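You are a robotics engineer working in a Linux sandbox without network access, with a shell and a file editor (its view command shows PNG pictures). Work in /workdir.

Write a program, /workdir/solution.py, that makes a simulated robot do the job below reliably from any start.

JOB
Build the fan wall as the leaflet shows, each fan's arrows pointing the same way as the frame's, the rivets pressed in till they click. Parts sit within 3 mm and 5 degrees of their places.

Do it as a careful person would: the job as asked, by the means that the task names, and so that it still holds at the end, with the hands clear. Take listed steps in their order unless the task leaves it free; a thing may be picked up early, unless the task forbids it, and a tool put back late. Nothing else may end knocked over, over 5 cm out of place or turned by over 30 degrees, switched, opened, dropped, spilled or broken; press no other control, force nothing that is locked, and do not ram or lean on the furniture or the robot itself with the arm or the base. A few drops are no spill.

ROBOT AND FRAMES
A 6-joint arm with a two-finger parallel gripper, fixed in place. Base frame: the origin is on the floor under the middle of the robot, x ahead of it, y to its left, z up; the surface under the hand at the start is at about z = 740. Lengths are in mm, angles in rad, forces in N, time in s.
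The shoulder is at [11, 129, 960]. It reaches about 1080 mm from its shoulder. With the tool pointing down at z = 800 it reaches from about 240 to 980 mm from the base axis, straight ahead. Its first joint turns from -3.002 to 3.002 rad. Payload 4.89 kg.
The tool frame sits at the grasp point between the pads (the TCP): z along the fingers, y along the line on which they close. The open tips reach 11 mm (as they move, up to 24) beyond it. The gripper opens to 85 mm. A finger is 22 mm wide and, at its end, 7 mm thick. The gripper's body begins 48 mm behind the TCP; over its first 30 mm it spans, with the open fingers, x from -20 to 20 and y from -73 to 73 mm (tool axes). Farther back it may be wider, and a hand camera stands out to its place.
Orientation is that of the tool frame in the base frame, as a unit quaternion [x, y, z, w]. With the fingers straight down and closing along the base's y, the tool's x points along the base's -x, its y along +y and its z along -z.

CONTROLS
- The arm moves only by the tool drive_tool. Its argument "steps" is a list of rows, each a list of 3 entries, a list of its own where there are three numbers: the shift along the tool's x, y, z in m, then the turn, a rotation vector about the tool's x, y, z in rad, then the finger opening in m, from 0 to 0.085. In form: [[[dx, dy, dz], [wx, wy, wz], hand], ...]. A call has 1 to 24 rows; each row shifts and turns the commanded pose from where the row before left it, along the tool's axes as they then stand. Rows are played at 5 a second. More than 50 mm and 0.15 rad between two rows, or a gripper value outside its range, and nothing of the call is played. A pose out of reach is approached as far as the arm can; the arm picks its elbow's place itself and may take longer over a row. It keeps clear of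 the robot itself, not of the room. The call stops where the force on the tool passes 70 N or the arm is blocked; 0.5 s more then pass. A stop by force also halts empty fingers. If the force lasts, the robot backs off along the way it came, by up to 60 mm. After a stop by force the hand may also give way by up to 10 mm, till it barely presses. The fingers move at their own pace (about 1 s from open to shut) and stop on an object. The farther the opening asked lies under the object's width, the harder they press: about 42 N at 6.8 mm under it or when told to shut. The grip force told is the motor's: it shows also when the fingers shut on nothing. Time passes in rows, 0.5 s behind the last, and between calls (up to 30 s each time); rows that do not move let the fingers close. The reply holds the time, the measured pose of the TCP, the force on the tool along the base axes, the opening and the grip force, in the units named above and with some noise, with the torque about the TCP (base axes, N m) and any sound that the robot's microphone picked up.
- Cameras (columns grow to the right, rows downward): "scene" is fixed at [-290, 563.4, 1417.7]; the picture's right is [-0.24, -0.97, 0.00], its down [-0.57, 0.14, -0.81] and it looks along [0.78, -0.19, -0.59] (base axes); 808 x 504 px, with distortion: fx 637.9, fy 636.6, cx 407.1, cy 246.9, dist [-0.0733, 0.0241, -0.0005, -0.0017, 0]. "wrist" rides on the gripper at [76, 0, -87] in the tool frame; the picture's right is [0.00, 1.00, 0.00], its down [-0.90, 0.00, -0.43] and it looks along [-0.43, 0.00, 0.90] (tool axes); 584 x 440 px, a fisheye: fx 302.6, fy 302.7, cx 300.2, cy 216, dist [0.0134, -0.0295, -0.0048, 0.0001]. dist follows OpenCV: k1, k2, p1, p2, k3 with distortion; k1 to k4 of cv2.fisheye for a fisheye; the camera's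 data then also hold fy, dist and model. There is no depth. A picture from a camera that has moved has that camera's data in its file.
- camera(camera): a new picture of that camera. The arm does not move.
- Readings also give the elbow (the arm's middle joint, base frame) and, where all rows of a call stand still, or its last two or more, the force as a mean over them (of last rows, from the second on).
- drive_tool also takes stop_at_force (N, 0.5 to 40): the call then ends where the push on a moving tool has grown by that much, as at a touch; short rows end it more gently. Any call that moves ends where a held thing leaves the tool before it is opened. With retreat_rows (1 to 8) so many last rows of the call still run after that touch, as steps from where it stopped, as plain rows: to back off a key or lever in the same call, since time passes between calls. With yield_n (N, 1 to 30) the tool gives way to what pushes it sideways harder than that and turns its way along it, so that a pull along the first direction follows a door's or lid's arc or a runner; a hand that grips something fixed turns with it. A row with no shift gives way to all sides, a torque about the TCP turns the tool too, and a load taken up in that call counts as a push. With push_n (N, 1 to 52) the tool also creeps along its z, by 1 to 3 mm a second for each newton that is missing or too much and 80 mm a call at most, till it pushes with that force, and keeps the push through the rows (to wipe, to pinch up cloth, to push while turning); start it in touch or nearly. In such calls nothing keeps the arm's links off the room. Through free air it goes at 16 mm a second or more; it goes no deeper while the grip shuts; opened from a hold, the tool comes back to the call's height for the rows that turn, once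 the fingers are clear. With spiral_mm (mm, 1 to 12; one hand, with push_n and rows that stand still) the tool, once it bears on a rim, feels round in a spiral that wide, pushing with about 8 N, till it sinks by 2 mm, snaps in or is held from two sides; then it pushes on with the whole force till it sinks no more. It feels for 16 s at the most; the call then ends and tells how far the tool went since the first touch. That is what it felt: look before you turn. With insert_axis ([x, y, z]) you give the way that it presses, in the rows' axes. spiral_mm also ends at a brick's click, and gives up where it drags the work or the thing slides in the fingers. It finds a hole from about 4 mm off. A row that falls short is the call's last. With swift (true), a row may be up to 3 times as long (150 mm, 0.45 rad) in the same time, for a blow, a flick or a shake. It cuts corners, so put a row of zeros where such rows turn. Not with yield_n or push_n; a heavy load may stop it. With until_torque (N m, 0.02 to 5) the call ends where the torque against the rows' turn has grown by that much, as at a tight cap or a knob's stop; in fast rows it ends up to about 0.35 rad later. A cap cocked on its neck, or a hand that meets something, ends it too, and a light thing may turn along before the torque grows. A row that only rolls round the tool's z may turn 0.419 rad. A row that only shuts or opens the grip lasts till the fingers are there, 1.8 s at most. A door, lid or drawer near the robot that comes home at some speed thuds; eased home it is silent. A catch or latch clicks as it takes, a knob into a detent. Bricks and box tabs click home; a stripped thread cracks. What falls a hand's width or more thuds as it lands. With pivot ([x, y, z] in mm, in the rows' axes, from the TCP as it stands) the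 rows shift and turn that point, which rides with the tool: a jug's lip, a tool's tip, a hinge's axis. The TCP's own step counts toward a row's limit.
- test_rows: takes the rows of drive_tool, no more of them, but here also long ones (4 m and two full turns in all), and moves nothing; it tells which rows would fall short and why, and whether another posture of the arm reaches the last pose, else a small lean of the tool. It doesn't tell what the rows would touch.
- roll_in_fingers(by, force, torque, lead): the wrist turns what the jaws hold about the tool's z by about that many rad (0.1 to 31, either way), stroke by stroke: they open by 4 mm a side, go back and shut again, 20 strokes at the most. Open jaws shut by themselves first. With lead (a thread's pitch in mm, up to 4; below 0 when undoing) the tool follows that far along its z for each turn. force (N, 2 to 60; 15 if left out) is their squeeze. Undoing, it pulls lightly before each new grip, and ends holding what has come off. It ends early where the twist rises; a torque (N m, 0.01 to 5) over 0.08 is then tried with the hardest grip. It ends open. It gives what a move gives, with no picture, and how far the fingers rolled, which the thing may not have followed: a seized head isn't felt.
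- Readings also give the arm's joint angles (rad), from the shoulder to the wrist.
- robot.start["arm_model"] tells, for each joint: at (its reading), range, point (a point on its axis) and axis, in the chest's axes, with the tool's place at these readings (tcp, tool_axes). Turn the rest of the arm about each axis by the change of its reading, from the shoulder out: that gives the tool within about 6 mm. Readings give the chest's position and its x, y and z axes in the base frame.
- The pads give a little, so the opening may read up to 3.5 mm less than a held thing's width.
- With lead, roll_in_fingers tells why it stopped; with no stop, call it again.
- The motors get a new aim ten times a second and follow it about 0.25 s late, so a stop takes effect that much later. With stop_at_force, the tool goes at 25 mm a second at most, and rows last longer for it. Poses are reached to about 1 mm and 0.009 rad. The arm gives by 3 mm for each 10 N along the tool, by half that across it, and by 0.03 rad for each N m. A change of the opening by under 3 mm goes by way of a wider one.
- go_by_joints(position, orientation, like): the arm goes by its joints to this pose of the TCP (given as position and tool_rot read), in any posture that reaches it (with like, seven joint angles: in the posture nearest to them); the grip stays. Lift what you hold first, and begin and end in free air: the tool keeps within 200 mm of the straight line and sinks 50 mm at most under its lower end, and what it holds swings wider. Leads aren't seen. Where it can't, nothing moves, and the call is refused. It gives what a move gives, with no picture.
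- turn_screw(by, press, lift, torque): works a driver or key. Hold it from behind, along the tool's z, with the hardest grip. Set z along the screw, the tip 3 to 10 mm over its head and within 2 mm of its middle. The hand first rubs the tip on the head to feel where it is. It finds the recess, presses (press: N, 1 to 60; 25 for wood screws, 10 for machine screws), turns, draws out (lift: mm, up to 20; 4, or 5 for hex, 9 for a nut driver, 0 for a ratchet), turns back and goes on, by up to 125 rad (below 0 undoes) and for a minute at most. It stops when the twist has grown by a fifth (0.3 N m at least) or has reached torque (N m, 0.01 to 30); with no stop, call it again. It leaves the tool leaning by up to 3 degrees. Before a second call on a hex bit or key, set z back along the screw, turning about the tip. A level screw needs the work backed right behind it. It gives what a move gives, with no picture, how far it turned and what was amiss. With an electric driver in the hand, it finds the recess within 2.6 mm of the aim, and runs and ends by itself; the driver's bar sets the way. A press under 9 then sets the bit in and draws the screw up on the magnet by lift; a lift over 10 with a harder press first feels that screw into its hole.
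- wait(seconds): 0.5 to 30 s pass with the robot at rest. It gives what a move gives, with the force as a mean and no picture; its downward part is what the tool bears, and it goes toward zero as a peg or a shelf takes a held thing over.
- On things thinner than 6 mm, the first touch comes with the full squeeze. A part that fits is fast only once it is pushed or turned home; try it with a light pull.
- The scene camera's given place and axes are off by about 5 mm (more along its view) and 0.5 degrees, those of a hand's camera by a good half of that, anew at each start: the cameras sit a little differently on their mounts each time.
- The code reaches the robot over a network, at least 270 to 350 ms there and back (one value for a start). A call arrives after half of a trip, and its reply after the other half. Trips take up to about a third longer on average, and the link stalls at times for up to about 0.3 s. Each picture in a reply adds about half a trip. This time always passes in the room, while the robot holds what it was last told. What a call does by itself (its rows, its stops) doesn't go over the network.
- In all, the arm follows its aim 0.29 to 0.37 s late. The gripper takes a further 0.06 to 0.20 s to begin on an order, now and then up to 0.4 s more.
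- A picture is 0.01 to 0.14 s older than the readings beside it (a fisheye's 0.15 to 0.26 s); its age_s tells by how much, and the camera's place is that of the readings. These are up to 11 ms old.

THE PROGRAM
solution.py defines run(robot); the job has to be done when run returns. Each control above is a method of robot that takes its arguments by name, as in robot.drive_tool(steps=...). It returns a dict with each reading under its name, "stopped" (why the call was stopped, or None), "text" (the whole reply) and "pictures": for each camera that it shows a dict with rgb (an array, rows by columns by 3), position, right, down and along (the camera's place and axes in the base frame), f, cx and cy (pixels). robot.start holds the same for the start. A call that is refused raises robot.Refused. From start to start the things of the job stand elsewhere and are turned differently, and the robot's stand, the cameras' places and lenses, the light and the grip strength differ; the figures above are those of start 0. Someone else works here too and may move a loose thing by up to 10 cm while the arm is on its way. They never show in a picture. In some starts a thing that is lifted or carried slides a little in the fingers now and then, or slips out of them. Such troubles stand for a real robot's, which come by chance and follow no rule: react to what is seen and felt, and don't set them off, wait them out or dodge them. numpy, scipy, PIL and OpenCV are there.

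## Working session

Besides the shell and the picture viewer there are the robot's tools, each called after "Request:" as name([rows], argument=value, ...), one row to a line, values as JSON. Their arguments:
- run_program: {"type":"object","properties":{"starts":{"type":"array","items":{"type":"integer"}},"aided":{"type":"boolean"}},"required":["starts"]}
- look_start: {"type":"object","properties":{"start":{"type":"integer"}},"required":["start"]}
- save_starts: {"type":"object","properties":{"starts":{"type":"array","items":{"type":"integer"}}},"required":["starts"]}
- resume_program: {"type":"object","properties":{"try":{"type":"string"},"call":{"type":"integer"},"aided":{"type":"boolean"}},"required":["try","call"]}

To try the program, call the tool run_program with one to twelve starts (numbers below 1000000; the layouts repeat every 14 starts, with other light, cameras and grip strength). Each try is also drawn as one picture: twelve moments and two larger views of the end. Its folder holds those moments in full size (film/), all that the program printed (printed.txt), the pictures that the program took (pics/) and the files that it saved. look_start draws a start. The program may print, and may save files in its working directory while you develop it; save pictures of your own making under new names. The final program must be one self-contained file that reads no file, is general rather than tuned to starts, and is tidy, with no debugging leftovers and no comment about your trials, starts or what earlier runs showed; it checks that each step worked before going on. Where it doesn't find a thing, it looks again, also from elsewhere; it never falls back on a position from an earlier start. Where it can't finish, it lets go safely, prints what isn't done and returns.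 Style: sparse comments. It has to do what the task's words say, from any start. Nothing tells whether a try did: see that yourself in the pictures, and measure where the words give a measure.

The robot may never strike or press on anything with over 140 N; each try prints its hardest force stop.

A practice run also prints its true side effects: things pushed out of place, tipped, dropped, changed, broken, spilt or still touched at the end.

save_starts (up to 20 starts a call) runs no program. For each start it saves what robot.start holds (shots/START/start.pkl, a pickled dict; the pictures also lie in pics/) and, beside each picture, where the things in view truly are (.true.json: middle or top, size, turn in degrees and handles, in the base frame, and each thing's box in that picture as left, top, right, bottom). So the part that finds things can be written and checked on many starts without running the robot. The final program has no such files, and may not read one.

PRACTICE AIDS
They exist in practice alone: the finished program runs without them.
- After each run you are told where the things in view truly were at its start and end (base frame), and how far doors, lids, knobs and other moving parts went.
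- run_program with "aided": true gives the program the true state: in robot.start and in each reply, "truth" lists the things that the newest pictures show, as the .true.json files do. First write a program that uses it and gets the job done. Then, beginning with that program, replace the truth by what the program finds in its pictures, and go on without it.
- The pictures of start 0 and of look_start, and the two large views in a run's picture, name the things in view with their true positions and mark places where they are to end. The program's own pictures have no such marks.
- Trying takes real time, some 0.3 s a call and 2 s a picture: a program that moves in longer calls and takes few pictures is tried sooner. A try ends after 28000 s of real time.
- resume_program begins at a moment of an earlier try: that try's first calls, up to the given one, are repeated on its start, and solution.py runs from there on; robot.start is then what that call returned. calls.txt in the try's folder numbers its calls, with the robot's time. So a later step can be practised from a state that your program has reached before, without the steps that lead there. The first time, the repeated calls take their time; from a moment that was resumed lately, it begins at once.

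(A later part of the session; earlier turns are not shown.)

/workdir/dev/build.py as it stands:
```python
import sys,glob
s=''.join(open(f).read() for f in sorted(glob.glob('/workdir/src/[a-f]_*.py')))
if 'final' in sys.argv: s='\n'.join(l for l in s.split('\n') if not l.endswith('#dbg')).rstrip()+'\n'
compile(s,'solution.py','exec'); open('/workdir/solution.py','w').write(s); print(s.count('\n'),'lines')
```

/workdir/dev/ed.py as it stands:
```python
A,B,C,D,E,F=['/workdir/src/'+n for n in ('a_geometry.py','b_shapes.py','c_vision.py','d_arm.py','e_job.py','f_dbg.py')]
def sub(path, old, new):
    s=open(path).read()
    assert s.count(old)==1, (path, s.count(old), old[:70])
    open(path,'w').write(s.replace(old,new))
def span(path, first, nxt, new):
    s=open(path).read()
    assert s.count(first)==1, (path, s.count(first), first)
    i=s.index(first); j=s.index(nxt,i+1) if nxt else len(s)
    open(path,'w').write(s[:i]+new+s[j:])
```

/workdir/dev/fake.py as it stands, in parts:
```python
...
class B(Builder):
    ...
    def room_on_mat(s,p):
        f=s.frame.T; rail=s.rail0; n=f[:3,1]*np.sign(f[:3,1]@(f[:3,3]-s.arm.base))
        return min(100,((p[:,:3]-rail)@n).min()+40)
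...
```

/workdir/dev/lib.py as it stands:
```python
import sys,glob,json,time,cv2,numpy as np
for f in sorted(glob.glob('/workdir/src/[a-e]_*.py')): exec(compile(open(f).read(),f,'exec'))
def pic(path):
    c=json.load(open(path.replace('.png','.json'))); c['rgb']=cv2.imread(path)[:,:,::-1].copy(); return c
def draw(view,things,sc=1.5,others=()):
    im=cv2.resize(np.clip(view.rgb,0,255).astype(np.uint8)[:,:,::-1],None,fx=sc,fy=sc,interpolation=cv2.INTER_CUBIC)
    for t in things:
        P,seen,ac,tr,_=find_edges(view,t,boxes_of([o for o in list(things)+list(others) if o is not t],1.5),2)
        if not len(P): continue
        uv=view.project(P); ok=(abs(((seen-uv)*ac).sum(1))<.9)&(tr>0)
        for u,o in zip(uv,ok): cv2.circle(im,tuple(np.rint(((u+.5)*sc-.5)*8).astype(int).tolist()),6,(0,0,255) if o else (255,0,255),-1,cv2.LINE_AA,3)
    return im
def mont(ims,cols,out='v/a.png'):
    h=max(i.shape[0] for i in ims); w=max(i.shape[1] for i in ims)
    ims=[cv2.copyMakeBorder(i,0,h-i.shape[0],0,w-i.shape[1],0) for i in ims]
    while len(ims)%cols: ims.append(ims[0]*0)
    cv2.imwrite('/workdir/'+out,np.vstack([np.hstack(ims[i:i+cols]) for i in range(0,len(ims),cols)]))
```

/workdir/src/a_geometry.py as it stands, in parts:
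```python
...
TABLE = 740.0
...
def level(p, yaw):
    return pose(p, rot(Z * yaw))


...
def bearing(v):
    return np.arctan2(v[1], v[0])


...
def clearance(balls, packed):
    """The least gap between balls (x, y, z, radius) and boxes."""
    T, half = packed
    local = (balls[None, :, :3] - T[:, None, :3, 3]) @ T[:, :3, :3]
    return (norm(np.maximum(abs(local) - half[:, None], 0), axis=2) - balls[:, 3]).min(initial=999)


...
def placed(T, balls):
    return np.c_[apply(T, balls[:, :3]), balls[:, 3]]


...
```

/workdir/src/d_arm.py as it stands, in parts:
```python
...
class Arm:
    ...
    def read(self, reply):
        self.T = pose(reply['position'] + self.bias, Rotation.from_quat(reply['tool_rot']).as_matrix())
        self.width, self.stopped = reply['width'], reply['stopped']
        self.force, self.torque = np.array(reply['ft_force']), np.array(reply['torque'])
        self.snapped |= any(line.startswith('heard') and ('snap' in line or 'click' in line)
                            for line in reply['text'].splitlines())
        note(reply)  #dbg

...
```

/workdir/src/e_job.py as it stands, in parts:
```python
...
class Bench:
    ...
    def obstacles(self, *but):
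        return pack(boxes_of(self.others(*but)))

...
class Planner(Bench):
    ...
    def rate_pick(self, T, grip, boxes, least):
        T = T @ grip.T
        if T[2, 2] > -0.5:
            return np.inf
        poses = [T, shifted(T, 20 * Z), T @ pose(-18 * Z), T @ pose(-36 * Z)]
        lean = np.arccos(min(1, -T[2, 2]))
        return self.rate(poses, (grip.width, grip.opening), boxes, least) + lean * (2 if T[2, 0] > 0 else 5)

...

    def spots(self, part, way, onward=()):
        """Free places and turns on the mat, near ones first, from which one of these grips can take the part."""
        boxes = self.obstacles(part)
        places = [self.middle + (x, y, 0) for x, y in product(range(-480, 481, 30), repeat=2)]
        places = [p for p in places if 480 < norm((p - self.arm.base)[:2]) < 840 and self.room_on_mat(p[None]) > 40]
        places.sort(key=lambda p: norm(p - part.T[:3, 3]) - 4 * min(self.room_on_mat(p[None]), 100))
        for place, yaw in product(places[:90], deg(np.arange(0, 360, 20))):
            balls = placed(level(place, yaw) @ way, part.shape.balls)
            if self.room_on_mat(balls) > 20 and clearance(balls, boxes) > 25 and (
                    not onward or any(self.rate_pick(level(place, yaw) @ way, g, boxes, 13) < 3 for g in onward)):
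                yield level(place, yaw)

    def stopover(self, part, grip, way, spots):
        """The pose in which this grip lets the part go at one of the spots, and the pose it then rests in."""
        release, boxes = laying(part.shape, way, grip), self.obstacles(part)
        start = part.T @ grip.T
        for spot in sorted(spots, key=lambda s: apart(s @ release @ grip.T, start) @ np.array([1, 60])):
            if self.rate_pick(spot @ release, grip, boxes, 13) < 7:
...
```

```bash
cd /workdir; sed -n 361,720p src/e_job.py; cat dev/fake.py
```

```text
                yield level(place, yaw)

    def stopover(self, part, grip, way, spots):
        """The pose in which this grip lets the part go at one of the spots, and the pose it then rests in."""
        release, boxes = laying(part.shape, way, grip), self.obstacles(part)
        start = part.T @ grip.T
        for spot in sorted(spots, key=lambda s: apart(s @ release @ grip.T, start) @ np.array([1, 60])):
            if self.rate_pick(spot @ release, grip, boxes, 13) < 7:
                return spot @ release, spot @ way
        return None


class Builder(Planner):
    def __init__(self, robot):
        super().__init__(robot)
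        self.play = np.eye(4)
        self.grip = self.source = self.stop = self.mishap = None

    def pick(self, part, grip):
        """Takes the part, unless closer looks call for a new plan."""
        arm = self.arm
        planned, views = part.T, []
        self.misses[part] += 1
        self.misses[part, grip] += 1
        for back in (75, 32):
            T = arm.within_reach(part.T @ grip.T @ pose(-back * Z))
            if views:
                arm.go(T)
            else:
                self.travel(T)
                arm.fingers(grip.opening)
            views.append(self.look())
            if not self.confirm(part, views[-1:]):
                arm.trouble = part.T[:3, 3]
                raise Upset(f'the {part.shape.name} is not where it was')
            distance, angle = apart(planned, part.T)
            if distance > 8 or angle > 0.15:
                self.misses[part, grip] -= 1
                return
        self.confirm(part, views, (2, 2))
        T = part.T @ grip.T
        arm.settle(T @ pose(-32 * Z if part.shape is not RIVET else -16 * Z), within=0.6 if grip.opening > 80 else 1)
        arm.trouble = part.T[:3, 3]
        if not arm.feel((T - arm.T)[:3, 3] - 2 * T[:3, 2], 7):
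            raise Upset('the fingers met something')
        arm.settle(T, within=0.7)
        arm.fingers(0)
        low, high = (grip.width - 3.5, grip.width + 1.5) if grip.exact or part.shape is not RIVET else (10, 34)
        if not low < arm.width < high:
            arm.fingers(grip.opening)
            raise Upset(f'the {part.shape.name} is not in the fingers')
        self.misses[part, grip] -= 1
        self.held, self.grip, self.width, self.source = part, grip, arm.width, part.T
        self.hold = squared(inv(arm.T) @ part.T, inv(grip.T))
        if not arm.feel(20 * Z, 25):
            self.let_go(grip.opening)
            raise Upset(f'the {part.shape.name} is stuck')
        self.check_grip()

    def measure_hold(self, view):
        """Sees how the part sits in the fingers; tells whether it was seen.

        The picture tells small changes poorly, so the hold is taken to have changed only on good evidence.
        """
        self.check_grip()
        part, axes, others = self.held, view.tool[:3, :3], self.others()
        view = copy(view)
        view.hand = view.hand[:-len(part.boxes())]

        def attempt(hold, turns):
            trial = part.moved(view.tool @ hold)
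            fit([view], trial, (2, 0.3, 2, 0.004, 0.06 if turns else 0.003, 0.004), others, axes, (7, 5, 3, 2, 2))
            return trial

        best = attempt(self.hold, False)
        if best.share < 0.75:
            slides = [pose((x, 0, z)) @ self.hold for x in (0, *both(5, 10)) for z in range(-5, 26, 5)]
            turns = [turned(pose((0, 0, z)) @ self.hold, Y * a, Z * (finger_tip(self.width) - depth))
                     for a in (0, *both(*np.arange(0.08, 0.7, 0.08))) for z in (0, 4, 10) for depth in (3, 16)]
            for holds, free, margin in (([self.hold @ a for a in part.shape.alikes[1:]], False, 0.15),
                                        (slides, False, 0.12), (turns, True, 0.18)):
                trials = [attempt(hold, free) for hold in holds if best.share < 0.75]
                trials = [t for t in trials if t.share > best.share + margin and t.support > best.support]
                best = max(trials, key=lambda t: t.support, default=best)
        hold = inv(view.tool) @ best.T
        log('  hold', tell(best), 'shift', (hold - self.hold)[:3, 3], 1000 * rotvec(hold[:3, :3] @ self.hold[:3, :3].T))  #dbg
        shift, turn = apart(hold, self.hold)
        if best.share > 0.45:
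            gain = 1 if turn > 0.03 or part.shape is RIVET else ramp(shift, 0.5, 2.5)
            self.hold = pose(self.hold[:3, 3] + gain * (hold - self.hold)[:3, 3],
                             (hold if turn > 0.03 else self.hold)[:3, :3])
        return best.share > 0.45

    def let_go(self, opening):
        arm = self.arm
        self.held.T = arm.T @ self.hold
        self.held = self.stop = None
        arm.fingers(min(opening, 85))
        arm.go(arm.aim @ pose(-20 * Z), step=20)

    def set_down(self, release, result):
        arm, part = self.arm, self.held
        self.travel(arm.within_reach(shifted(release, 30 * Z) @ inv(self.hold)))
        if self.grip.exact or part.shape is not RIVET:
            self.measure_hold(self.look())
        T = arm.aim if apart(self.hold, inv(self.grip.T))[1] > 0.5 else shifted(release, 30 * Z) @ inv(self.hold)
        arm.settle(T, within=1.0)
        self.check_grip()
        arm.sink(arm.T[2, 3] - 20, 4)
        arm.sink(arm.T[2, 3] - 22, 4, 2)
        arm.go(shifted(arm.aim, 0.8 * Z))
        self.let_go(self.grip.opening)
        part.T, part.askew = result, part.askew and result is self.source

    def put_back(self):
        """Sets the held part down on a free place, or else where it came from."""
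        part, grip = self.held, Grip(inv(self.hold), self.grip.width, self.grip.opening, exact=self.grip.exact)
        for way in STOPOVERS[part.shape]:
            if laying(part.shape, way, grip) is not None:
                stop = self.stopover(part, grip, way, list(islice(self.spots(part, way), 120)))
                if stop:
                    self.grip = grip
                    return self.set_down(*stop)
        self.set_down(self.source, self.source)

    def line_up(self, slot):
        """Brings the held part over its place and measures both; gives the seat and how far short to let go."""
        arm = self.arm
        seat = self.best_seat(slot, inv(self.hold), self.width, self.obstacles())
        if seat:
            over = shifted(self.frame.T @ seat[1], Z * (slot.entry + 24)) @ inv(self.hold)
            if slot.shape is GUARD:
                side = self.frame.T[:3, 1] * np.sign(self.frame.T[:3, 1] @ (arm.base - over[:3, 3]))
                over = shifted(over, 85 * side + 8 * Z)
            self.travel(arm.within_reach(over))
            view = self.look()
            if not self.measure_hold(view) and slot.shape is FAN:
                raise Stuck('the fan sits unclearly in the fingers')
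            if slot.shape is not RIVET:
                self.track_frame([view])
            elif self.offset(self.rail(), [view]) is None:
                self.find_holes(slot)
            seat = self.best_seat(slot, inv(self.hold), self.width, self.obstacles())
        if not seat:
            raise Stuck(f'{slot.name} is out of reach')
        return seat[1:]

    def insert(self, slot):
        arm, part = self.arm, self.held
        seat, short = self.line_up(slot)
        offsets = list(OFFSETS[slot.shape])
        for _ in range(len(offsets) + 2):
            home = self.frame.T @ self.play @ pose((*offsets[0], 0)) @ seat @ inv(self.hold)
            entry = shifted(home, Z * (slot.entry + 4))
            if apart(arm.T, entry)[0] > 16:
                self.travel(arm.within_reach(shifted(entry, 14 * Z)))
            arm.settle(entry, apply(self.hold, slot.tip))
            self.check_grip()
            entered = arm.sink(home[2, 3] + max(0, slot.entry - 8), ENTRY_FORCE[slot.shape], 1.5)
            log('  entry', offsets[0], entered, 'left %.1f' % (arm.T - home)[2, 3])  #dbg
            if entered:
                touched = not arm.sink(home[2, 3] + (short or (0 if slot.shape is RIVET else -5)), 10)
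                log('  seated, left %.1f' % (arm.T - home)[2, 3], short)  #dbg
                self.check_grip()
                if (arm.T - home)[2, 3] < min(9, slot.entry - 4) + short:
                    arm.go(shifted(arm.aim, 1.0 * touched * Z))
                    self.let_go(self.width + slot.release)
                    part.slot, part.askew, part.T = slot, False, self.frame.T @ self.play @ seat
                    return
            arm.feel(Z * ((entry - arm.T)[2, 3] + 6), 30)
            before, view = self.hold, self.look()
            self.measure_hold(view)
            if norm(apply(self.hold, slot.tip) - apply(before, slot.tip)) > 2.5:
                seat, short = self.line_up(slot)
            else:
                self.hold, offsets = before, offsets[1:] + offsets[:1]
        raise Stuck(f'{slot.name} does not go in')

    def rail(self):
        return next(t for t in self.things if t.shape is RAIL and t.slot)

    def offset(self, part, views, height=0.0):
        """How far above its place a fitted part is seen, starting from this height; None if it isn't seen there."""
        trial = part.moved(shifted(part.T, height * Z))
        fit(views, trial, (1.2, 1.2, 2.5, 0.008, 0.008, 0.008), self.others(part))
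        log('  offset', height, tell(trial), trial.support, 'off', (trial.T - part.T)[:3, 3])  #dbg
        off = (trial.T - part.T)[:3, 3]
        return off[2] if trial.share > 0.62 and norm(off[:2]) < 2.8 else None

    def side_views(self, part):
        centre = part.T[:3, 3] * (1, 1, 0) + (TABLE + 85) * Z
        return [v for slant in ((-90, 42, 0), (-90, 12, 30), (-90, 12, -30)) for v in self.peek(centre, 240, *slant)]

    def make_sure(self, part):
        """Checks that a fitted part is home, and pushes it there if it isn't."""
        arm = self.arm
        if part.shape is RIVET:
            part.T = shifted(part.T, Z * (PRESSED - part.T[2, 3]))
            if self.push(part) and arm.snapped:
                return
        else:
            arm.go(arm.within_reach(shifted(arm.aim, 45 * Z)))
            height = self.offset(part, [self.look()])
            if height is not None and height < 2:
                return
        for _ in range(3):
            views = self.side_views(part)
            self.track_frame(views)
            heights = (self.offset(part, views, h) for h in range(0, part.slot.entry + 1, 4))
            height = next((h for h in heights if h is not None), None)
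            if height is None:
                break
            if height < 2 and (arm.snapped or part.shape is not RIVET):
                return
            if self.push(part, height) and part.shape is RIVET:
                return
        self.things.remove(part)
        arm.trouble = part.T[:3, 3]
        raise Upset(f'{part.slot.name} is not in its place')

    def find_holes(self, slot):
        """Sees from above where the rail's holes are, as the rail has some play on its pins."""
        rail = self.rail()
        views = self.peek(apply(self.frame.T, slot.T[:3, 3]), 190, -90)
        self.track_frame(views)
        trial = rail.moved(rail.T)
        fit(views, trial, (0.6, 0.6, 0.05, 0.0005, 0.0005, 0.004), self.others(rail), windows=(3, 2, 2))
        log('  holes', tell(trial), 'off', apply(inv(rail.T), trial.T[:3, 3]))  #dbg
        if trial.share > 0.6:
            rail.T = trial.T
        seat = min((rail.slot.T @ twin for twin in RAIL.twins), key=lambda s: apart(self.frame.T @ s, rail.T)[1])
        self.play = inv(self.frame.T) @ rail.T @ inv(seat)

    def push(self, part, height=8.0):
        """Presses a part home with the shut fingers; tells whether they were stopped at the right height."""
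        arm = self.arm
        top = part.T[:3, 3] * (1, 1, 0) + Z * apply(part.T, part.shape.corners)[:, 2].max()
        out, along = bearing(top - arm.base), bearing(self.frame.T[:3, 0])
        boxes, options = self.obstacles(part), []
        for yaw, tilt in product(along + np.arange(4) * pi / 2, deg([0, 8, 16])):
            R = rot(toward(out - pi / 2) * tilt) @ down(yaw)
            T = pose(top - finger_tip(0) * R[:, 2], R)
            cost = self.rate([T, shifted(T, (height + 17) * Z)], [0], boxes, 1)
            options.append((cost + 15 * tilt + 0.3 * apart(T, arm.aim)[1], T))
        cost, T = min(options, key=lambda o: o[0])
        if cost == np.inf:
            return False
        self.travel(shifted(T, (height + 17) * Z))
        arm.fingers(0)
        arm.settle(shifted(T, (height + 4) * Z), within=0.8)
        for force in (8, 16, 30) if part.shape is RIVET else (8, 16):
            arm.feel(Z * ((T - arm.T)[2, 3] - 7), force, 2.5)
            left = (arm.T - T)[2, 3]
            log('  press', force, 'left %.1f' % left, arm.snapped)  #dbg
            if left < 2 and (arm.snapped or part.shape is not RIVET):
                break
        arm.go(shifted(arm.aim, 25 * Z))
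        return -3.5 < left < 2

    def fetch(self, slot):
        """Gets a part into the hand in a grip that suits its place, or a step nearer to that."""
        if not self.loose(slot.shape):
            self.hunt(slot.shape, self.middle if self.mishap is None else self.mishap)
        if slot.shape is RIVET:
            self.find_holes(slot)
        choice = self.plan(slot)
        if choice is None:
            self.arm.trouble = next((t.T[:3, 3] for t in self.loose(slot.shape)), None)
            raise Stuck(f'no {slot.shape.name} can be taken')
        part, grip, self.stop = choice
        log('  plan', tell(part), 'w', round(grip.width), 'cost %.1f' % grip.cost, 'z', (part.T @ grip.T)[:3, 2], self.stop and self.stop[0][:3, 3])  #dbg
        self.pick(part, grip)

    def recover(self, upset):
        """Gets the hand free and the picture of the table right again."""
        arm = self.arm
        if self.held and not self.holds():
            self.things.remove(self.held)
            self.held = None
        if self.held and isinstance(upset, Stuck):
            self.put_back()
        elif not self.held and arm.trouble is not None:
            self.mishap = arm.trouble
            arm.go(arm.within_reach(arm.aim @ pose(-35 * Z)))
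            arm.fingers(85)
            self.look_around(self.mishap)

    def fill(self, slot):
        """Tries until the slot is filled or there is no hope; tells which."""
        upset, stuck = None, 0
        for _ in range(24):
            try:
                if upset:
                    self.recover(upset)
                log('==', slot.name)  #dbg
                upset = self.arm.trouble = None
                part = next((t for t in self.things if t.slot is slot), self.held)
                if part is None:
                    self.fetch(slot)
                elif part.slot:
                    self.make_sure(part)
                    return True
                elif self.stop:
                    self.set_down(*self.stop)
                else:
                    self.arm.snapped = False
                    self.insert(slot)
            except Upset as error:
                upset, stuck = error, stuck + isinstance(error, Stuck)
                log('!!', upset)  #dbg
                print(slot.name, str(upset)[:40])  #dbg
                if stuck > 3:
                    break
        return False

    def build(self):
        """Gives the slots that are left to do."""
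        if not self.survey():
            return SLOTS
        for i, slot in enumerate(SLOTS):
            if not self.fill(slot):
                return SLOTS[i:]
        return []

    def withdraw(self):
        try:
            if self.held and self.holds():
                self.put_back()
            self.held = None
            self.travel(self.arm.within_reach(shifted(self.arm.aim, Z * max(0, TABLE + 260 - self.arm.aim[2, 3]))))
        except Upset as upset:
            print('Could not withdraw:', upset)


def run(robot):
    builder = Builder(robot)
    left = builder.build()
    builder.withdraw()
    if left:
        print('Not done:', ', '.join(slot.name for slot in left))
exec(open('/workdir/dev/lib.py').read())
import pickle
LOG=[]
print_=print
def print(*a,**k): len(a)==2 and a[0] in [s.name for s in SLOTS] or print_(*a,**k)
def log(*a): LOG.append(' '.join(str(np.round(x,1).tolist() if isinstance(x,np.ndarray) else x) for x in a))
def note(r): pass
def seen(*a): pass
def tell(t): return '%s %s'%(t.shape.name,t.T[:3,3].round())
def layout(i):
    T=[]
    fs=[json.load(open(f)) for f in glob.glob('shots/%d/pics/*.true.json'%i)]
    for d in glob.glob('runs/009_start%d/log.json'%(i+14)): fs.append(json.load(open(d)))
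    for J in fs:
        for t in (J['things'] if isinstance(J,dict) else J):
            if not any(u['name']==t['name'] and norm(np.subtract(u['centre'],t['centre']))<12 for u in T): T.append(t)
    R={'fan frame':FRAME_STANDS,'bay fan':FAN_STANDS,'finger guard':GUARD_STANDS,'top rail':RAIL_LIES,'push rivet':RIVET_LIES,'guard rack':RACK_STANDS,'rivet holder':HOLDER_STANDS,'leaflet':LEAFLET_STANDS}
    out=[]
    for t in T:
        if t['name'] not in R: continue
        r=R[t['name']]; y=deg(t['yaw']); p=np.array(t['centre'][:2]+[740.])
        if r is RIVET_LIES: y+=pi/2; p-=9.25*toward(y)
        out.append(Thing(r.shape,level(p,y)@r.T))
    return out
class Fake:
    Refused=ValueError
    def __init__(s,i):
        s.start=pickle.load(open('shots/%d/start.pkl'%i,'rb')); s.T=pose(s.start['position'],Rotation.from_quat(s.start['tool_rot']).as_matrix()); s.rows=0; s.b=None
    def drive_tool(s,steps,**k):
        for d,w,h in steps:
            assert norm(d)<=.05 and norm(w)<=.15,(d,w)
            s.T=s.T@pose(np.array(d)*1000,rot(w)); s.rows+=1
            if not s.b.arm.posture(s.T): log('!! UNREACHABLE',s.T[:3,3])
        return dict(position=s.T[:3,3].copy(),tool_rot=Rotation.from_matrix(s.T[:3,:3]).as_quat(),width=h*1000 or s.b.w,stopped=None,ft_force=[0,0,0],torque=[0,0,0],text='heard: snap')
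class B(Builder):
    w=0
    def look(s): return None
    def track_frame(s,*a): pass
    def confirm(s,*a): return True
    def measure_hold(s,*a): return True
    def offset(s,*a): return 0.0
    def push(s,*a): super().push(*a); return True
    def inspect(s,p): return True
    def room_on_mat(s,p):
        f=s.frame.T; rail=s.rail0; n=f[:3,1]*np.sign(f[:3,1]@(f[:3,3]-s.arm.base))
        return min(100,((p[:,:3]-rail)@n).min()+40)
    def find_holes(s,slot): assert s.peek(apply(s.frame.T, slot.T[:3, 3]), 190, -90)
    def pick(s,part,grip): s.w=grip.width; super().pick(part,grip)
    def set_down(s,*a):
        f=s.arm.sink; s.arm.sink=lambda h,force,step=4: f(h+6,force)
        super().set_down(*a); s.arm.sink=f
    def recount(s,*a): raise SystemError('no plan')
    def views_of(s,*a): return [1]
    def survey(s):
        s.arm.fingers(85); s.ahead=bearing(s.frame.T[:3,3]-s.arm.base); s.middle=(s.arm.base+720*toward(s.ahead))*(1,1,0)+TABLE*Z
        s.sweep(); c=s.frame.T[:3,3]+50*Z
        n=[len(s.peek(c,270,y)) for y in (120,30,-60,-150)]+[len(s.peek(c,280,-90,35))]
        if min(n)==0: log('!! cal',n)
        return True
def go(i,things=None):
    r=Fake(i); b=r.b=B(r); b.things=things or layout(i); b.frame=next(t for t in b.things if t.shape is FRAME); b.rail0=next(t for t in b.things if t.shape is RAIL).T[:3,3]
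    go.b=b; LOG.clear(); t0=time.time()
    try: left=[s.name for s in b.build()]
    except SystemError as e: left=[l for l in LOG if l.startswith('==')][-1]+' no plan; loose %s'%[tell(t) for t in b.things if not t.slot and t.shape in (FAN,GUARD,RIVET)]
    print(i,'left',left[:1] if isinstance(left,list) else left[:75],'rows',r.rows,'%.0fs'%(time.time()-t0),'stops',sum(l.startswith('  plan') and not l.endswith('None') for l in LOG),'short',[l.split()[3] for l in LOG if l.startswith('  travel') and 'short 0.0' not in l],[l for l in LOG if '!!' in l][:3])
if __name__=='__main__':
    for i in map(int,sys.argv[1].split(',')):
        T=layout(i)
        if 'tumble' in sys.argv:
            rng=np.random.default_rng(i); seen_=set()
            for t in T:
                R=[r for r in RESTS[8:] if r.shape is t.shape]
                if R and (t.shape not in seen_):
                    seen_.add(t.shape); r=R[rng.integers(len(R))]; w=rng.integers(len(r.ways))
                    for k in range(300):
                        p=t.T[:3,3]*(1,1,0)+740*Z+np.r_[rng.normal(0,k/2+1,2),0]*(t.shape is not RAIL)
                        u=Thing(r.shape,level(p,rng.uniform(0,7) if t.shape is not RAIL else bearing(t.T[:3,0]))@r.ways[w])
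                        if clearance(placed(u.T,u.shape.balls),pack(boxes_of([o for o in T if o is not t])))>8 and 500<norm(p[:2])<880: t.T=u.T; print('  ',t.shape.name,RESTS.index(r),w,end=''); break
        go(i,T)
        if len(sys.argv)>2: print('\n'.join(l for l in LOG if l.split()[0] in sys.argv[2:]))
```

```bash
cd /workdir; cat src/c_vision.py
```

```text
# ---------------------------------------------------------------- seeing

class Mount:
    """The hand camera's nominal pose on the tool, and its correction as measured on the frame."""
    nominal = pose((76.35, 0, -86.8), rot(Y * deg(-25.5)) @ rot(Z * pi / 2))

    def __init__(self):
        self.fix = np.eye(4)


class View:
    def __init__(self, picture, mount=None, width=85.0):
        self.rgb = cv2.GaussianBlur(np.asarray(picture['rgb'], np.float32)[..., :3], (0, 0), 0.6)
        axes = Rotation.from_matrix(np.array([picture[k] for k in ('right', 'down', 'along')], float).T)
        self.given = pose(picture['position'], axes.as_matrix())
        self.f = np.array([picture['f'], picture.get('fy', picture['f'])])
        self.c = np.array([picture['cx'], picture['cy']])
        self.k = np.r_[picture.get('dist', []), np.zeros(5)]
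        self.fisheye = picture.get('model') == 'fisheye'
        self.mount, self.hand = mount, []
        if mount:
            self.tool = self.given @ inv(mount.nominal)
            self.hand = [(self.tool @ T, half) for T, half in hand_boxes(width)]
        self.lit = cv2.erode((cv2.blur(self.rgb.max(2), (5, 5)) > 7).astype(np.uint8), np.ones((9, 9)),
                             borderValue=0).astype(np.float32)
        self.looks = self.classify()

    @property
    def T(self):
        return self.given @ self.mount.fix if self.mount else self.given

    def classify(self):
        """How much each pixel has each look."""
        r, g, b = cv2.split(self.rgb)
        total = r + g + b + 30
        green, blue = (g - r) / total, (b - g) / total
        mat = (green > 0.13) & (blue < 0.08) & (g > 40)
        if mat.sum() < 500:
            mat = green >= np.percentile(green, 95)
        green_mat, blue_mat, light = (np.median(v[mat]) for v in (green, blue, g))
        is_blue = ramp(blue - blue_mat, 0.11, 0.19)
        is_orange = ramp(-green, 0.04, 0.11) * ramp(-blue, 0.0, 0.05)
        is_mat = ramp(green / max(green_mat, 0.1), 0.45, 0.7) * (1 - is_blue) * ramp(g / light, 0.2, 0.35)
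        is_pale = ramp(r / light, 0.6, 0.9) * (1 - is_mat) * (1 - is_blue) * (1 - is_orange)
        looks = {'clear': is_mat, 'pale': is_pale, 'blue': is_blue, 'orange': is_orange, 'dim': 1 - is_pale,
                 'grey': 1 - is_orange, 'dark': np.maximum(1 - is_mat - is_pale - is_blue - is_orange, 0)}
        return {name: image.astype(np.float32) for name, image in looks.items()}

    def project(self, points):
        T, k = self.T, self.k
        q = (points - T[:3, 3]) @ T[:3, :3]
        if self.fisheye:
            r = np.hypot(q[..., 0], q[..., 1]) + 1e-9
            angle = np.arctan2(r, q[..., 2])
            s = np.minimum(angle, 1.15) ** 2
            xy = q[..., :2] * (angle * (1 + s * (k[0] + s * (k[1] + s * (k[2] + s * k[3])))) / r)[..., None]
        else:
            x, y = (q[..., i] / np.maximum(q[..., 2], 1) for i in (0, 1))
            s = np.minimum(x * x + y * y, 1)
            gain = 1 + s * (k[0] + s * (k[1] + s * k[4]))
            xy = np.stack([x * gain + 2 * k[2] * x * y + k[3] * (s + 2 * x * x),
                           y * gain + 2 * k[3] * x * y + k[2] * (s + 2 * y * y)], -1)
        return xy * self.f + self.c

    @staticmethod
    def read(image, uv):
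        return cv2.remap(image, np.clip(uv, -99, 9999).astype(np.float32), None, cv2.INTER_LINEAR)

    def shows(self, points, boxes):
        eye = self.T[:3, 3]
        inside = self.read(self.lit, self.project(points)[None])[0] > 0.99
        return inside & (first_hit(eye, points - eye, self.hand + boxes) > 1)

    def plan(self, grid, boxes, skip, backdrop=()):
        """The pixels of a level grid of points, and which of them show, other than against the backdrop."""
        few, eye = grid[::skip, ::skip], self.T[:3, 3]
        rays = few.reshape(-1, 3) - eye
        open_ = (first_hit(eye, rays, self.hand + boxes) > 1) & np.isinf(first_hit(eye, rays, backdrop))
        open_ = open_.reshape(few.shape[:2])
        open_ = cv2.erode(open_.astype(np.uint8), np.ones((2, 2)), anchor=(0, 0))
        open_ = np.repeat(np.repeat(open_, skip, 0), skip, 1)[:grid.shape[0], :grid.shape[1]]
        uv = self.project(grid).astype(np.float32)
        return uv, open_ * (self.read(self.lit, uv) > 0.99)


class Plan:
    """Pictures laid over each other as seen from above, at any height over the table."""

    def __init__(self, views, centre, reach, cell, boxes):
        self.views, self.cell, self.boxes, self.levels = views, cell, boxes, {}
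        steps = cell * np.arange(-int(reach / cell), int(reach / cell) + 1)
        self.grid = np.stack(np.meshgrid(centre[0] + steps, centre[1] + steps, TABLE), -1)[:, :, 0]

    def layer(self, look, height):
        if height not in self.levels:
            skip = max(1, len(self.grid) // 140)
            self.levels[height] = [view.plan(self.grid + height * Z, self.boxes, skip) for view in self.views]
        pixels, seen = zip(*self.levels[height])
        seen = np.array(seen, np.float32)
        value = seen * [view.read(view.looks[look.split()[-1]], uv) for view, uv in zip(self.views, pixels)]
        count = seen.sum(0)
        ever = look == 'clear' or look.startswith('ever')
        return np.where(count > 0, value.max(0) if ever else value.sum(0) / np.maximum(count, 1), np.nan)


def match(plan, marks, cells, yaws):
    """Scores each cell and yaw by the marks; gives scores, places and yaws of those that come into question."""
    size = len(plan.grid)
    cell, yaw = np.repeat(cells, len(yaws)), np.tile(np.arange(len(yaws)), len(cells))
    score = np.ones(len(cell), np.float32)
    for look, height, points in marks:
        layer = np.nan_to_num(plan.layer(look, height), nan=0.35).astype(np.float32).ravel()
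        total = np.zeros(len(cell), np.float32)
        for x, y in points / plan.cell:
            step = np.rint(x * sin(yaws) + y * cos(yaws)) * size + np.rint(x * cos(yaws) - y * sin(yaws))
            total += layer[cell + step.astype(int)[yaw]]
        total /= len(points)
        keep = total > (0.37 if points is marks[0][2] else 0.15)
        cell, yaw, score = cell[keep], yaw[keep], (score * total)[keep]
    return score ** (1 / len(marks)), plan.grid.reshape(-1, 3)[cell], yaws[yaw]


def search(views, rest, centre, reach, others=(), count=1):
    """The best places within reach where a thing rests in this way, as (score, pose), best first."""
    span = max(norm(points, axis=1).max() for _, _, points in rest.marks)
    boxes = boxes_of(others)
    plan = Plan(views, centre, reach + span + 3 * rest.cell, rest.cell, boxes)
    mat = np.nan_to_num(plan.layer('clear', min(rest.T[2, 3], rest.marks[0][1]))) > 0.6
    near_mat = cv2.distanceTransform((~mat).astype(np.uint8), cv2.DIST_L2, 3) * rest.cell < max(span, 110)
    cells = np.flatnonzero((~mat | (rest is GUARD_FLAT)) & near_mat & (norm((plan.grid - centre)[..., :2], axis=2) < reach))
    scores, places, yaws = match(plan, rest.marks, cells, np.arange(0, rest.period, rest.turn))
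    found = []
    while len(scores) and len(found) < count and scores.max() > rest.least - 0.1:
        best = scores.argmax()
        place, yaw = places[best], yaws[best]
        keep = norm(places - place, axis=1) > 0.8 * min(span, 50)
        scores, places, yaws = scores[keep], places[keep], yaws[keep]
        fine = Plan(views, place, span + 4 * rest.cell, rest.cell / 2, boxes)
        cells = np.flatnonzero(norm(fine.grid - place, axis=2) < 2.5 * rest.cell)
        s, p, a = match(fine, rest.marks, cells, yaw + rest.turn * np.linspace(-1.5, 1.5, 13))
        if len(s) and s.max() > rest.least:
            top = s > s.max() - 0.015
            found.append((s.max(), level(p[top].mean(0), a[top].mean())))
    return sorted(found, key=lambda f: -f[0])


def against_mat(views, centre, reach):
    """For each picture, the pixels that have the mat behind them."""
    plan = Plan(views, centre, reach, 8, [])
    _, labels, sizes, _ = cv2.connectedComponentsWithStats((plan.layer('clear', 0) > 0.8).astype(np.uint8), None, 4)
    mat = plan.grid[labels == 1 + sizes[1:, 4].argmax()] if len(sizes) > 1 else plan.grid.reshape(-1, 3)
    rim = np.vstack([np.linspace(a, b, 12) for a, b in sides(mat[cv2.convexHull(
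        mat[:, :2].astype(np.float32), returnPoints=False)[:, 0]])])
    return [cv2.fillPoly(np.zeros_like(view.lit), [view.project(rim).astype(np.int32)], 1) for view in views]


def colour_volume(views, look, centre, reach, cell, others):
    """How well the pictures agree on this look at each point over the table, indexed by y, x and z."""
    plan = Plan(views, centre, reach, cell, boxes_of(t for t in others if t.shape.look != look))
    alike = boxes_of([t for t in others if t.shape.look == look], 2)
    images = [cv2.merge([cv2.morphologyEx(view.looks[look], cv2.MORPH_CLOSE, np.ones((7, 7))), mask])
              for view, mask in zip(views, against_mat(views, centre, reach + 300))]
    layers, skip = [], max(2, len(plan.grid) // 50)
    for height in np.arange(0, 160, cell):
        pixels, seen = zip(*[view.plan(plan.grid + height * Z, plan.boxes, skip, alike) for view in views])
        value, plain = np.moveaxis([View.read(image, uv) for image, uv in zip(images, pixels)], -1, 0)
        seen = np.array(seen) * np.maximum(plain, 1 - value)
        mean = ((value * seen).sum(0) + 0.1) / (seen.sum(0) + 0.5)
        layers.append(mean * (1 - 0.5 * ((1 - value) * seen).max(0)))
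    return np.stack(layers, -1).astype(np.float32), plan.grid[0, 0]


def jolt(random, shape, step, count):
    """Random turns, about its own axes, and shifts that move a shape's outline by about this step."""
    half = shape.boxes[0][1]
    turn = random.normal(size=(count, 3)) * step / (norm(half) - half + 8) / 1.5
    return Rotation.from_rotvec(turn).as_matrix(), random.normal(size=(count, 3)) * step * 0.6


def search_freely(views, shape, centre, reach, others):
    """Poses of any height and slant in which the shape fills one of the blobs of its colour."""
    random = np.random.default_rng(len(views))
    body, half = shape.boxes[0]
    cell = max(2.5 if shape is RIVET else 3.5, reach / 130)
    volume, corner = colour_volume(views, shape.look, centre, reach, cell, others)
    own = shape.boxes[:1] if shape is RAIL else shape.boxes
    inside = np.vstack([apply(T, random.uniform(-h, h, (90 if T is body else 14, 3))) for T, h in own])
    shell = apply(body, random.uniform(-half - 12, half + 12, (600, 3)))
    shell = shell[[clearance(np.r_[p, 0][None], pack(own)) > 4 for p in shell]][:110]

    def mean_at(points, R, p):
        x, y, z = np.moveaxis(np.rint((points @ R.transpose(0, 2, 1) + (p - corner)[:, None]) / cell), -1, 0)
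        return volume.ravel()[np.ravel_multi_index(np.array([y, x, z], int), volume.shape, mode='clip')].mean(1)

    def anneal(place, count=1000):
        p, R = np.tile(place, (count, 1)), Rotation.from_quat(random.normal(size=(count, 4))).as_matrix()
        score = np.full(count, -9.0)
        for i, step in enumerate(np.geomspace(min(12, norm(half) / 2), 0.7, 140)):
            turn, shift = jolt(random, shape, step, len(p))
            Q, q = R @ turn, p + shift
            q[:, 2] += np.maximum(0, TABLE - q[:, 2] - (Q[:, 2] @ shape.corners.T).min(1))
            new = mean_at(inside, Q, q) - 0.6 * mean_at(shell, Q, q)
            better = new > score
            score[better], R[better], p[better] = new[better], Q[better], q[better]
            if i % 20 == 19:
                keep = np.argsort(-score)[:max(120, len(score) // 2)]
                score, R, p = score[keep], R[keep], p[keep]
        return [pose(*best) for best in zip(p, R)]

    size, thin = np.cbrt(half.prod()) / cell, (half.min() + 3) / cell
    blobs = gaussian_filter(volume, 0.4 * thin) - gaussian_filter(volume, 1.3 * thin)
    blobs = gaussian_filter(np.maximum(blobs, 0) * volume, 0.6 * size)
    span, found = int(2 * size + 2), []
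    for _ in range(10):
        y, x, z = np.unravel_index(blobs.argmax(), blobs.shape)
        blobs[tuple(slice(max(0, i - span), i + span + 1) for i in (y, x, z))] = -9
        room = len(found) + 3
        for T in anneal(corner + cell * np.array([x, y, z])):
            corners = apply(T, shape.corners)[:, None]
            new = all(norm(corners - apply(F, shape.corners), axis=2).min(1).max() > 8 for F in found)
            if len(found) < room and new and is_borne(Thing(shape, T), others, 7):
                found.append(T)
    return found


def find_edges(view, thing, boxes, window):
    """Model points that the picture should show, and for each the nearest fitting edge across the outline."""
    T, eye = thing.T, view.T[:3, 3]
    rows = thing.shape.edges(apply(inv(T), eye))
    points = apply(T, rows[:, :3])
    along, face, other = (rows[:, i:i + 3] @ T[:3, :3].T for i in (3, 6, 9))
    sight = unit(eye - points)
    a, b, painted = (face * sight).sum(1), (other * sight).sum(1), rows[:, 15] > 0
    crease = (a > 0.04) & (b > 0.04) & ~painted
    upper = np.round(face[:, 2] - other[:, 2])
    use = ((a > 0.04) | ((b > 0.04) & ~painted)) & ~(crease & (upper == 0)) & (abs((along * sight).sum(1)) < 0.95)
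    use &= view.shows(points + sight, boxes + thing.boxes(-0.4))
    colour = np.where(crease[:, None], upper[:, None] / 3, rows[:, 12:15])[use]
    inward = np.where((a > 0.04)[:, None], -other, -face)[use]
    points, along = points[use], along[use]
    if not len(points):
        return points, np.zeros((0, 2)), np.zeros((0, 2)), np.zeros(0), np.zeros(0)
    uv = view.project(points)
    tangent = unit(view.project(points + 0.2 * along) - uv)
    across = tangent[:, ::-1] * (-1, 1)
    across *= np.sign(((view.project(points + 0.2 * inward) - uv) * across).sum(1, keepdims=True) + 1e-9)
    offsets = np.arange(-window - 1, window + 1.1, 0.5)
    line = uv[:, None] + offsets[:, None] * across[:, None]
    profile = sum(view.read(view.rgb, line + s * tangent[:, None]) for s in (-0.7, 0, 0.7)) / 3
    profile = (profile * colour[:, None]).sum(2)
    slope, offsets = (profile[:, 3:] - profile[:, :-3]) / 1.5, (offsets[3:] + offsets[:-3]) / 2
    left, mid, right = slope[:, :-2], slope[:, 1:-1], slope[:, 2:]
    peaks = np.where((mid >= left) & (mid > right) & (mid > 3), mid, 0)
    k = (np.sqrt(peaks) * np.exp(-(offsets[1:-1] / window) ** 2)).argmax(1)
    i = np.arange(len(k))
    left, mid, right, strength = left[i, k], mid[i, k], right[i, k], peaks[i, k]
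    offset = offsets[k + 1] + 0.25 * np.clip((left - right) / (left - 2 * mid + right - 1e-6), -1, 1)
    return points, uv + offset[:, None] * across, across, ramp(strength, 2.9, 12), ~crease[use] * 1.0


def fit(views, thing, spread, others=(), axes=np.eye(3), windows=(5, 3, 2, 2), mount=None):
    """Moves a thing (and, if given, the camera's mount) till its edges lie on those in the pictures.

    spread tells how far it may be off along and about the axes. Gives the share of its outline that fits.
    """
    boxes = boxes_of(others, 1.5)
    weight = 1 / np.r_[spread, 0.25, [4] * 3 + [0.008] * 3 if mount else []] ** 2
    moved, thing.share, thing.support = np.zeros(len(weight)), 0.0, 0
    for window in windows:
        found = [(view, *find_edges(view, thing, boxes, window)) for view in views]
        found = [(view, apply(inv(thing.T), points), *rest) for view, points, *rest in found if len(points)]
        if sum(len(f[1]) for f in found) < 12:
            return 0.0
        for scale in (window / 2, window / 3, window / 4):
            H, g, fits = np.diag(weight), -weight * moved, []
            for view, local, seen, across, trust, glows in found:
                points, camera = apply(thing.T, local), view.T
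                uv = view.project(points)
                miss = ((seen - uv) * across).sum(1) + moved[6] * glows
                slope = np.stack([((view.project(points + 0.1 * e) - uv) * across).sum(1) for e in np.eye(3)], 1) * 10
                J = np.c_[slope @ axes, np.cross(points - thing.T[:3, 3], slope) @ axes, -glows]
                if mount:
                    J = np.c_[J, -slope @ camera[:3, :3], -np.cross(points - camera[:3, 3], slope) @ camera[:3, :3]]
                w = trust / (1 + (miss / scale) ** 2) ** 2 / 0.5 ** 2
                H, g = H + (J.T * w) @ J, g + (J.T * w) @ miss
                fits.append((abs(miss) < 0.9) & (trust > 0))
            step = np.linalg.solve(H, g)
            moved += step
            thing.T = shifted(turned(thing.T, axes @ step[3:6], thing.T[:3, 3]), axes @ step[:3])
            if mount:
                mount.fix = mount.fix @ pose(step[7:10], rot(step[10:]))
    fits = np.concatenate(fits)
    thing.share, thing.support = fits.mean(), 2 * fits.sum() - len(fits)
    return thing.share


ON_TABLE, ASKEW = (8, 8, 0.05, 0.0005, 0.0005, 0.1), (5, 5, 5, 0.1, 0.1, 0.1)


def overlaps(thing, others, depth=2.5):
    balls = placed(thing.T, thing.shape.balls)
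    others = [t for t in others if not (thing.shape is GUARD and t.shape is RACK)]
    return clearance(balls, pack(boxes_of(others, -0.5))) < -min(depth, 0.32 * depth * balls[:, 3].max())


def is_borne(thing, others, slack):
    """Whether a thing touches the table or another thing, without being in one."""
    gap = min(apply(thing.T, thing.shape.corners)[:, 2].min() - TABLE,
              clearance(placed(thing.T, thing.shape.balls), pack(boxes_of(others))) - 2)
    return gap < slack and not overlaps(thing, others, slack)


def ranked(things):
    return sorted(things, key=lambda t: (t.share < 0.5, -t.support if t.share >= 0.5 else -t.share))


def find(views, rests, centre, reach, others=(), count=1, windows=(4, 3, 2, 2)):
    """Things that rest in one of these ways and whose outlines fit the pictures, best first."""
    fitted = []
    for rest in rests:
        for _, place in search(views, rest, centre, reach, others, count + 3):
            for way in rest.ways:
                thing = Thing(rest.shape, place @ way)
                if not overlaps(thing, others):
                    fit(views, thing, ON_TABLE, others, windows=windows)
                    fitted.append(thing)
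    found = []
    for thing in ranked(fitted):
        if len(found) < count and not overlaps(thing, found):
            found.append(thing)
    return found


def find_askew(views, shape, centre, reach, others):
    """The best fitting thing of this shape, though it lie on or lean against something else."""
    def best_of(poses, count):
        things = [Thing(shape, T, True) for T in poses]
        for thing in things:
            fit(views, thing, ASKEW, others, windows=(7, 5, 3, 2))
        return ranked([t for t in things if is_borne(t, others, 5)])[:count]

    found = best_of(search_freely(views, shape, centre, reach, others), 4)
    found = best_of([t.T @ alike for t in found for alike in shape.alikes], 2)
    random = np.random.default_rng(0)
    for step in (9, 6, 3) if found and found[0].share > 0.4 else ():
        found = ranked(found + best_of([found[0].T @ pose(p, R) for R, p in zip(*jolt(random, shape, step, 10))], 1))
    return found[:1]
```

```bash
cd /workdir; cat > /tmp/e1.py <<'EOF'
exec(open('/workdir/dev/ed.py').read())
span(E,"    def spots(self, part, way, onward=()):","    def stopover(",'''    def spots(self, part, way, onward=()):
        """Free places and turns on the mat, near ones first, from which one of these grips can take the part."""
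        boxes, here = self.obstacles(part), part.T[:3, 3] * (1, 1, 0) + TABLE * Z

        def room(balls):
            return min(self.room_on_mat(balls) + 5, clearance(balls, boxes), 100)

        places = [here + (x, y, 0) for x, y in product(range(-600, 601, 30), repeat=2)]
        places = [(room(np.r_[p, 0][None]), p) for p in places if 450 < norm((p - self.arm.base)[:2]) < 860]
        places = sorted((p for p in places if p[0] > 35), key=lambda p: norm(p[1] - here) - 4 * p[0])
        for (_, place), yaw in product(places[:150], deg(np.arange(0, 360, 15))):
            T = level(place, bearing(part.T[:3, 0]) + yaw)
            if room(placed(T @ way, part.shape.balls)) > 20 and (
                    not onward or any(self.rate_pick(T @ way, g, boxes, 12) < 5.5 for g in onward)):
                yield T

''')
sub(E,"if self.rate_pick(spot @ release, grip, boxes, 13) < 7:","if self.rate_pick(spot @ release, grip, boxes, 12) < 7:")
EOF
python /tmp/e1.py; cat dev/lib.py | head -20; (timeout 550 python dev/fake.py 0,1,2,3,4,5,6 tumble > /tmp/t1.txt 2>&1 &  timeout 550 python dev/fake.py 7,8,9,10,11,12,13 tumble > /tmp/t2.txt 2>&1; wait); cat /tmp/t1.txt /tmp/t2.txt
```

```text
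import sys,glob,json,time,cv2,numpy as np
for f in sorted(glob.glob('/workdir/src/[a-e]_*.py')): exec(compile(open(f).read(),f,'exec'))
def pic(path):
    c=json.load(open(path.replace('.png','.json'))); c['rgb']=cv2.imread(path)[:,:,::-1].copy(); return c
def draw(view,things,sc=1.5,others=()):
    im=cv2.resize(np.clip(view.rgb,0,255).astype(np.uint8)[:,:,::-1],None,fx=sc,fy=sc,interpolation=cv2.INTER_CUBIC)
    for t in things:
        P,seen,ac,tr,_=find_edges(view,t,boxes_of([o for o in list(things)+list(others) if o is not t],1.5),2)
        if not len(P): continue
        uv=view.project(P); ok=(abs(((seen-uv)*ac).sum(1))<.9)&(tr>0)
        for u,o in zip(uv,ok): cv2.circle(im,tuple(np.rint(((u+.5)*sc-.5)*8).astype(int).tolist()),6,(0,0,255) if o else (255,0,255),-1,cv2.LINE_AA,3)
    return im
def mont(ims,cols,out='v/a.png'):
    h=max(i.shape[0] for i in ims); w=max(i.shape[1] for i in ims)
    ims=[cv2.copyMakeBorder(i,0,h-i.shape[0],0,w-i.shape[1],0) for i in ims]
    while len(ims)%cols: ims.append(ims[0]*0)
    cv2.imwrite('/workdir/'+out,np.vstack([np.hstack(ims[i:i+cols]) for i in range(0,len(ims),cols)]))
   fan 9 3   guard 10 0   top rail 11 1   rivet 12 00 left [] rows 2072 14s stops 6 short [] []

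   fan 8 4   guard 10 0   top rail 11 0   rivet 12 01 left [] rows 2053 11s stops 6 short [] []

   fan 9 1   guard 10 1   top rail 11 1   rivet 12 02 left [] rows 1896 13s stops 5 short [] []

   fan 9 0   guard 10 2   top rail 11 0   rivet 12 03 left [] rows 1994 11s stops 5 short [] []

   fan 9 5   guard 10 1   top rail 11 1   rivet 12 04 left [] rows 2043 12s stops 6 short [] []

   fan 9 4   guard 10 0   top rail 11 0   rivet 12 05 left [] rows 1857 10s stops 4 short [] []

   fan 8 4   guard 10 1   top rail 11 1   rivet 12 06 left [] rows 1815 12s stops 4 short [] []

   fan 9 3   guard 10 0   top rail 11 0   rivet 12 07 left [] rows 2152 18s stops 8 short [] []

   fan 9 1   guard 10 2   top rail 11 1   rivet 12 08 left [] rows 1917 16s stops 5 short [] ['!! no clear way']

   fan 8 6   guard 10 2   top rail 11 1   rivet 12 09 left [] rows 2068 13s stops 6 short [] []

   fan 9 5   guard 10 3   top rail 11 1   rivet 12 010 left [] rows 2200 14s stops 8 short [] []

   fan 8 1   guard 10 1   top rail 11 1   rivet 12 011 left [] rows 1971 11s stops 6 short [] []

   fan 9 1   guard 10 2   top rail 11 0   rivet 12 012 left [] rows 1957 12s stops 5 short [] []

   fan 9 5   guard 10 0   top rail 11 0   rivet 12 013 left [] rows 1916 12s stops 5 short [] []
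```

```bash
cd /workdir; (timeout 550 python dev/fake.py 0,1,2,3,4,5,6 > /tmp/t1.txt 2>&1 &  timeout 550 python dev/fake.py 7,8,9,10,11,12,13 > /tmp/t2.txt 2>&1; wait); cat /tmp/t1.txt /tmp/t2.txt; python dev/fake.py 8 tumble == '!!' plan travel | sed -n 10,50p; python dev/build.py
```

```text
0 left [] rows 1571 12s stops 1 short [] []
1 left [] rows 1674 12s stops 3 short [] []
2 left [] rows 1431 10s stops 0 short [] []
3 left [] rows 1569 9s stops 2 short [] []
4 left [] rows 1575 12s stops 1 short [] []
5 left [] rows 1505 9s stops 0 short [] []
6 left [] rows 1536 10s stops 0 short [] []
7 left [] rows 1787 15s stops 3 short [] []
8 left [] rows 1483 11s stops 1 short [] []
9 left [] rows 1606 10s stops 2 short [] []
10 left [] rows 1659 13s stops 3 short [] []
11 left [] rows 1718 9s stops 3 short [] []
12 left [] rows 1576 8s stops 1 short [] []
13 left [] rows 1537 8s stops 0 short [] []
  travel 0 short 0.0 to [414.2, 450.2, 953.2]
  travel 0 short 0.0 to [371.2, 502.8, 953.2]
  travel 0 short 0.0 to [423.8, 545.8, 953.2]
  travel 0 short 0.0 to [318.2, 449.3, 930.7]
== fan 1
  plan fan [333. 830. 780.] w 38 cost 0.0 z [0.0, 0.0, -1.0] None
  travel 0 short 0.0 to [333.0, 830.0, 883.4]
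== fan 1
  travel 0 short 0.0 to [363.8, 579.8, 917.4]
  travel 0 short 0.0 to [363.8, 579.8, 911.4]
== fan 1
== fan 2
  plan fan [276. 741. 780.] w 38 cost 0.0 z [0.0, 0.0, -1.0] None
  travel 0 short 0.0 to [276.0, 741.0, 883.4]
== fan 2
  travel 0 short 0.0 to [428.1, 505.9, 917.4]
  travel 0 short 0.0 to [428.1, 505.9, 911.4]
== fan 2
== fan 3
  plan fan [211. 681. 780.] w 38 cost 1.5 z [0.5, -0.5, -0.7] [180.7, 710.6, 780.0]
  travel 0 short 0.0 to [153.5, 735.4, 859.2]
== fan 3
  travel 0 short 0.0 to [194.2, 688.3, 836.1]
== fan 3
  plan fan [181. 711. 780.] w 38 cost 0.0 z [0.0, 0.0, -1.0] None
  travel 0 short 0.0 to [180.7, 710.6, 883.4]
== fan 3
  travel 0 short 0.0 to [492.3, 431.9, 917.4]
  travel 0 short 0.0 to [492.3, 431.9, 911.4]
== fan 3
== guard 1
  plan guard [691. 258. 786.] w 5 cost 0.0 z [0.0, 0.0, -1.0] None
  travel 0 short 0.0 to [691.0, 258.0, 927.6]
== guard 1
  travel 0 short 0.0 to [279.6, 506.7, 963.6]
  travel 0 short 0.0 to [343.7, 562.5, 949.6]
== guard 1
== guard 2
  plan guard [698. 302. 786.] w 5 cost 0.0 z [0.0, 0.0, -1.0] None
  travel 0 short 0.0 to [698.0, 302.0, 927.6]
== guard 2
1664 lines
```

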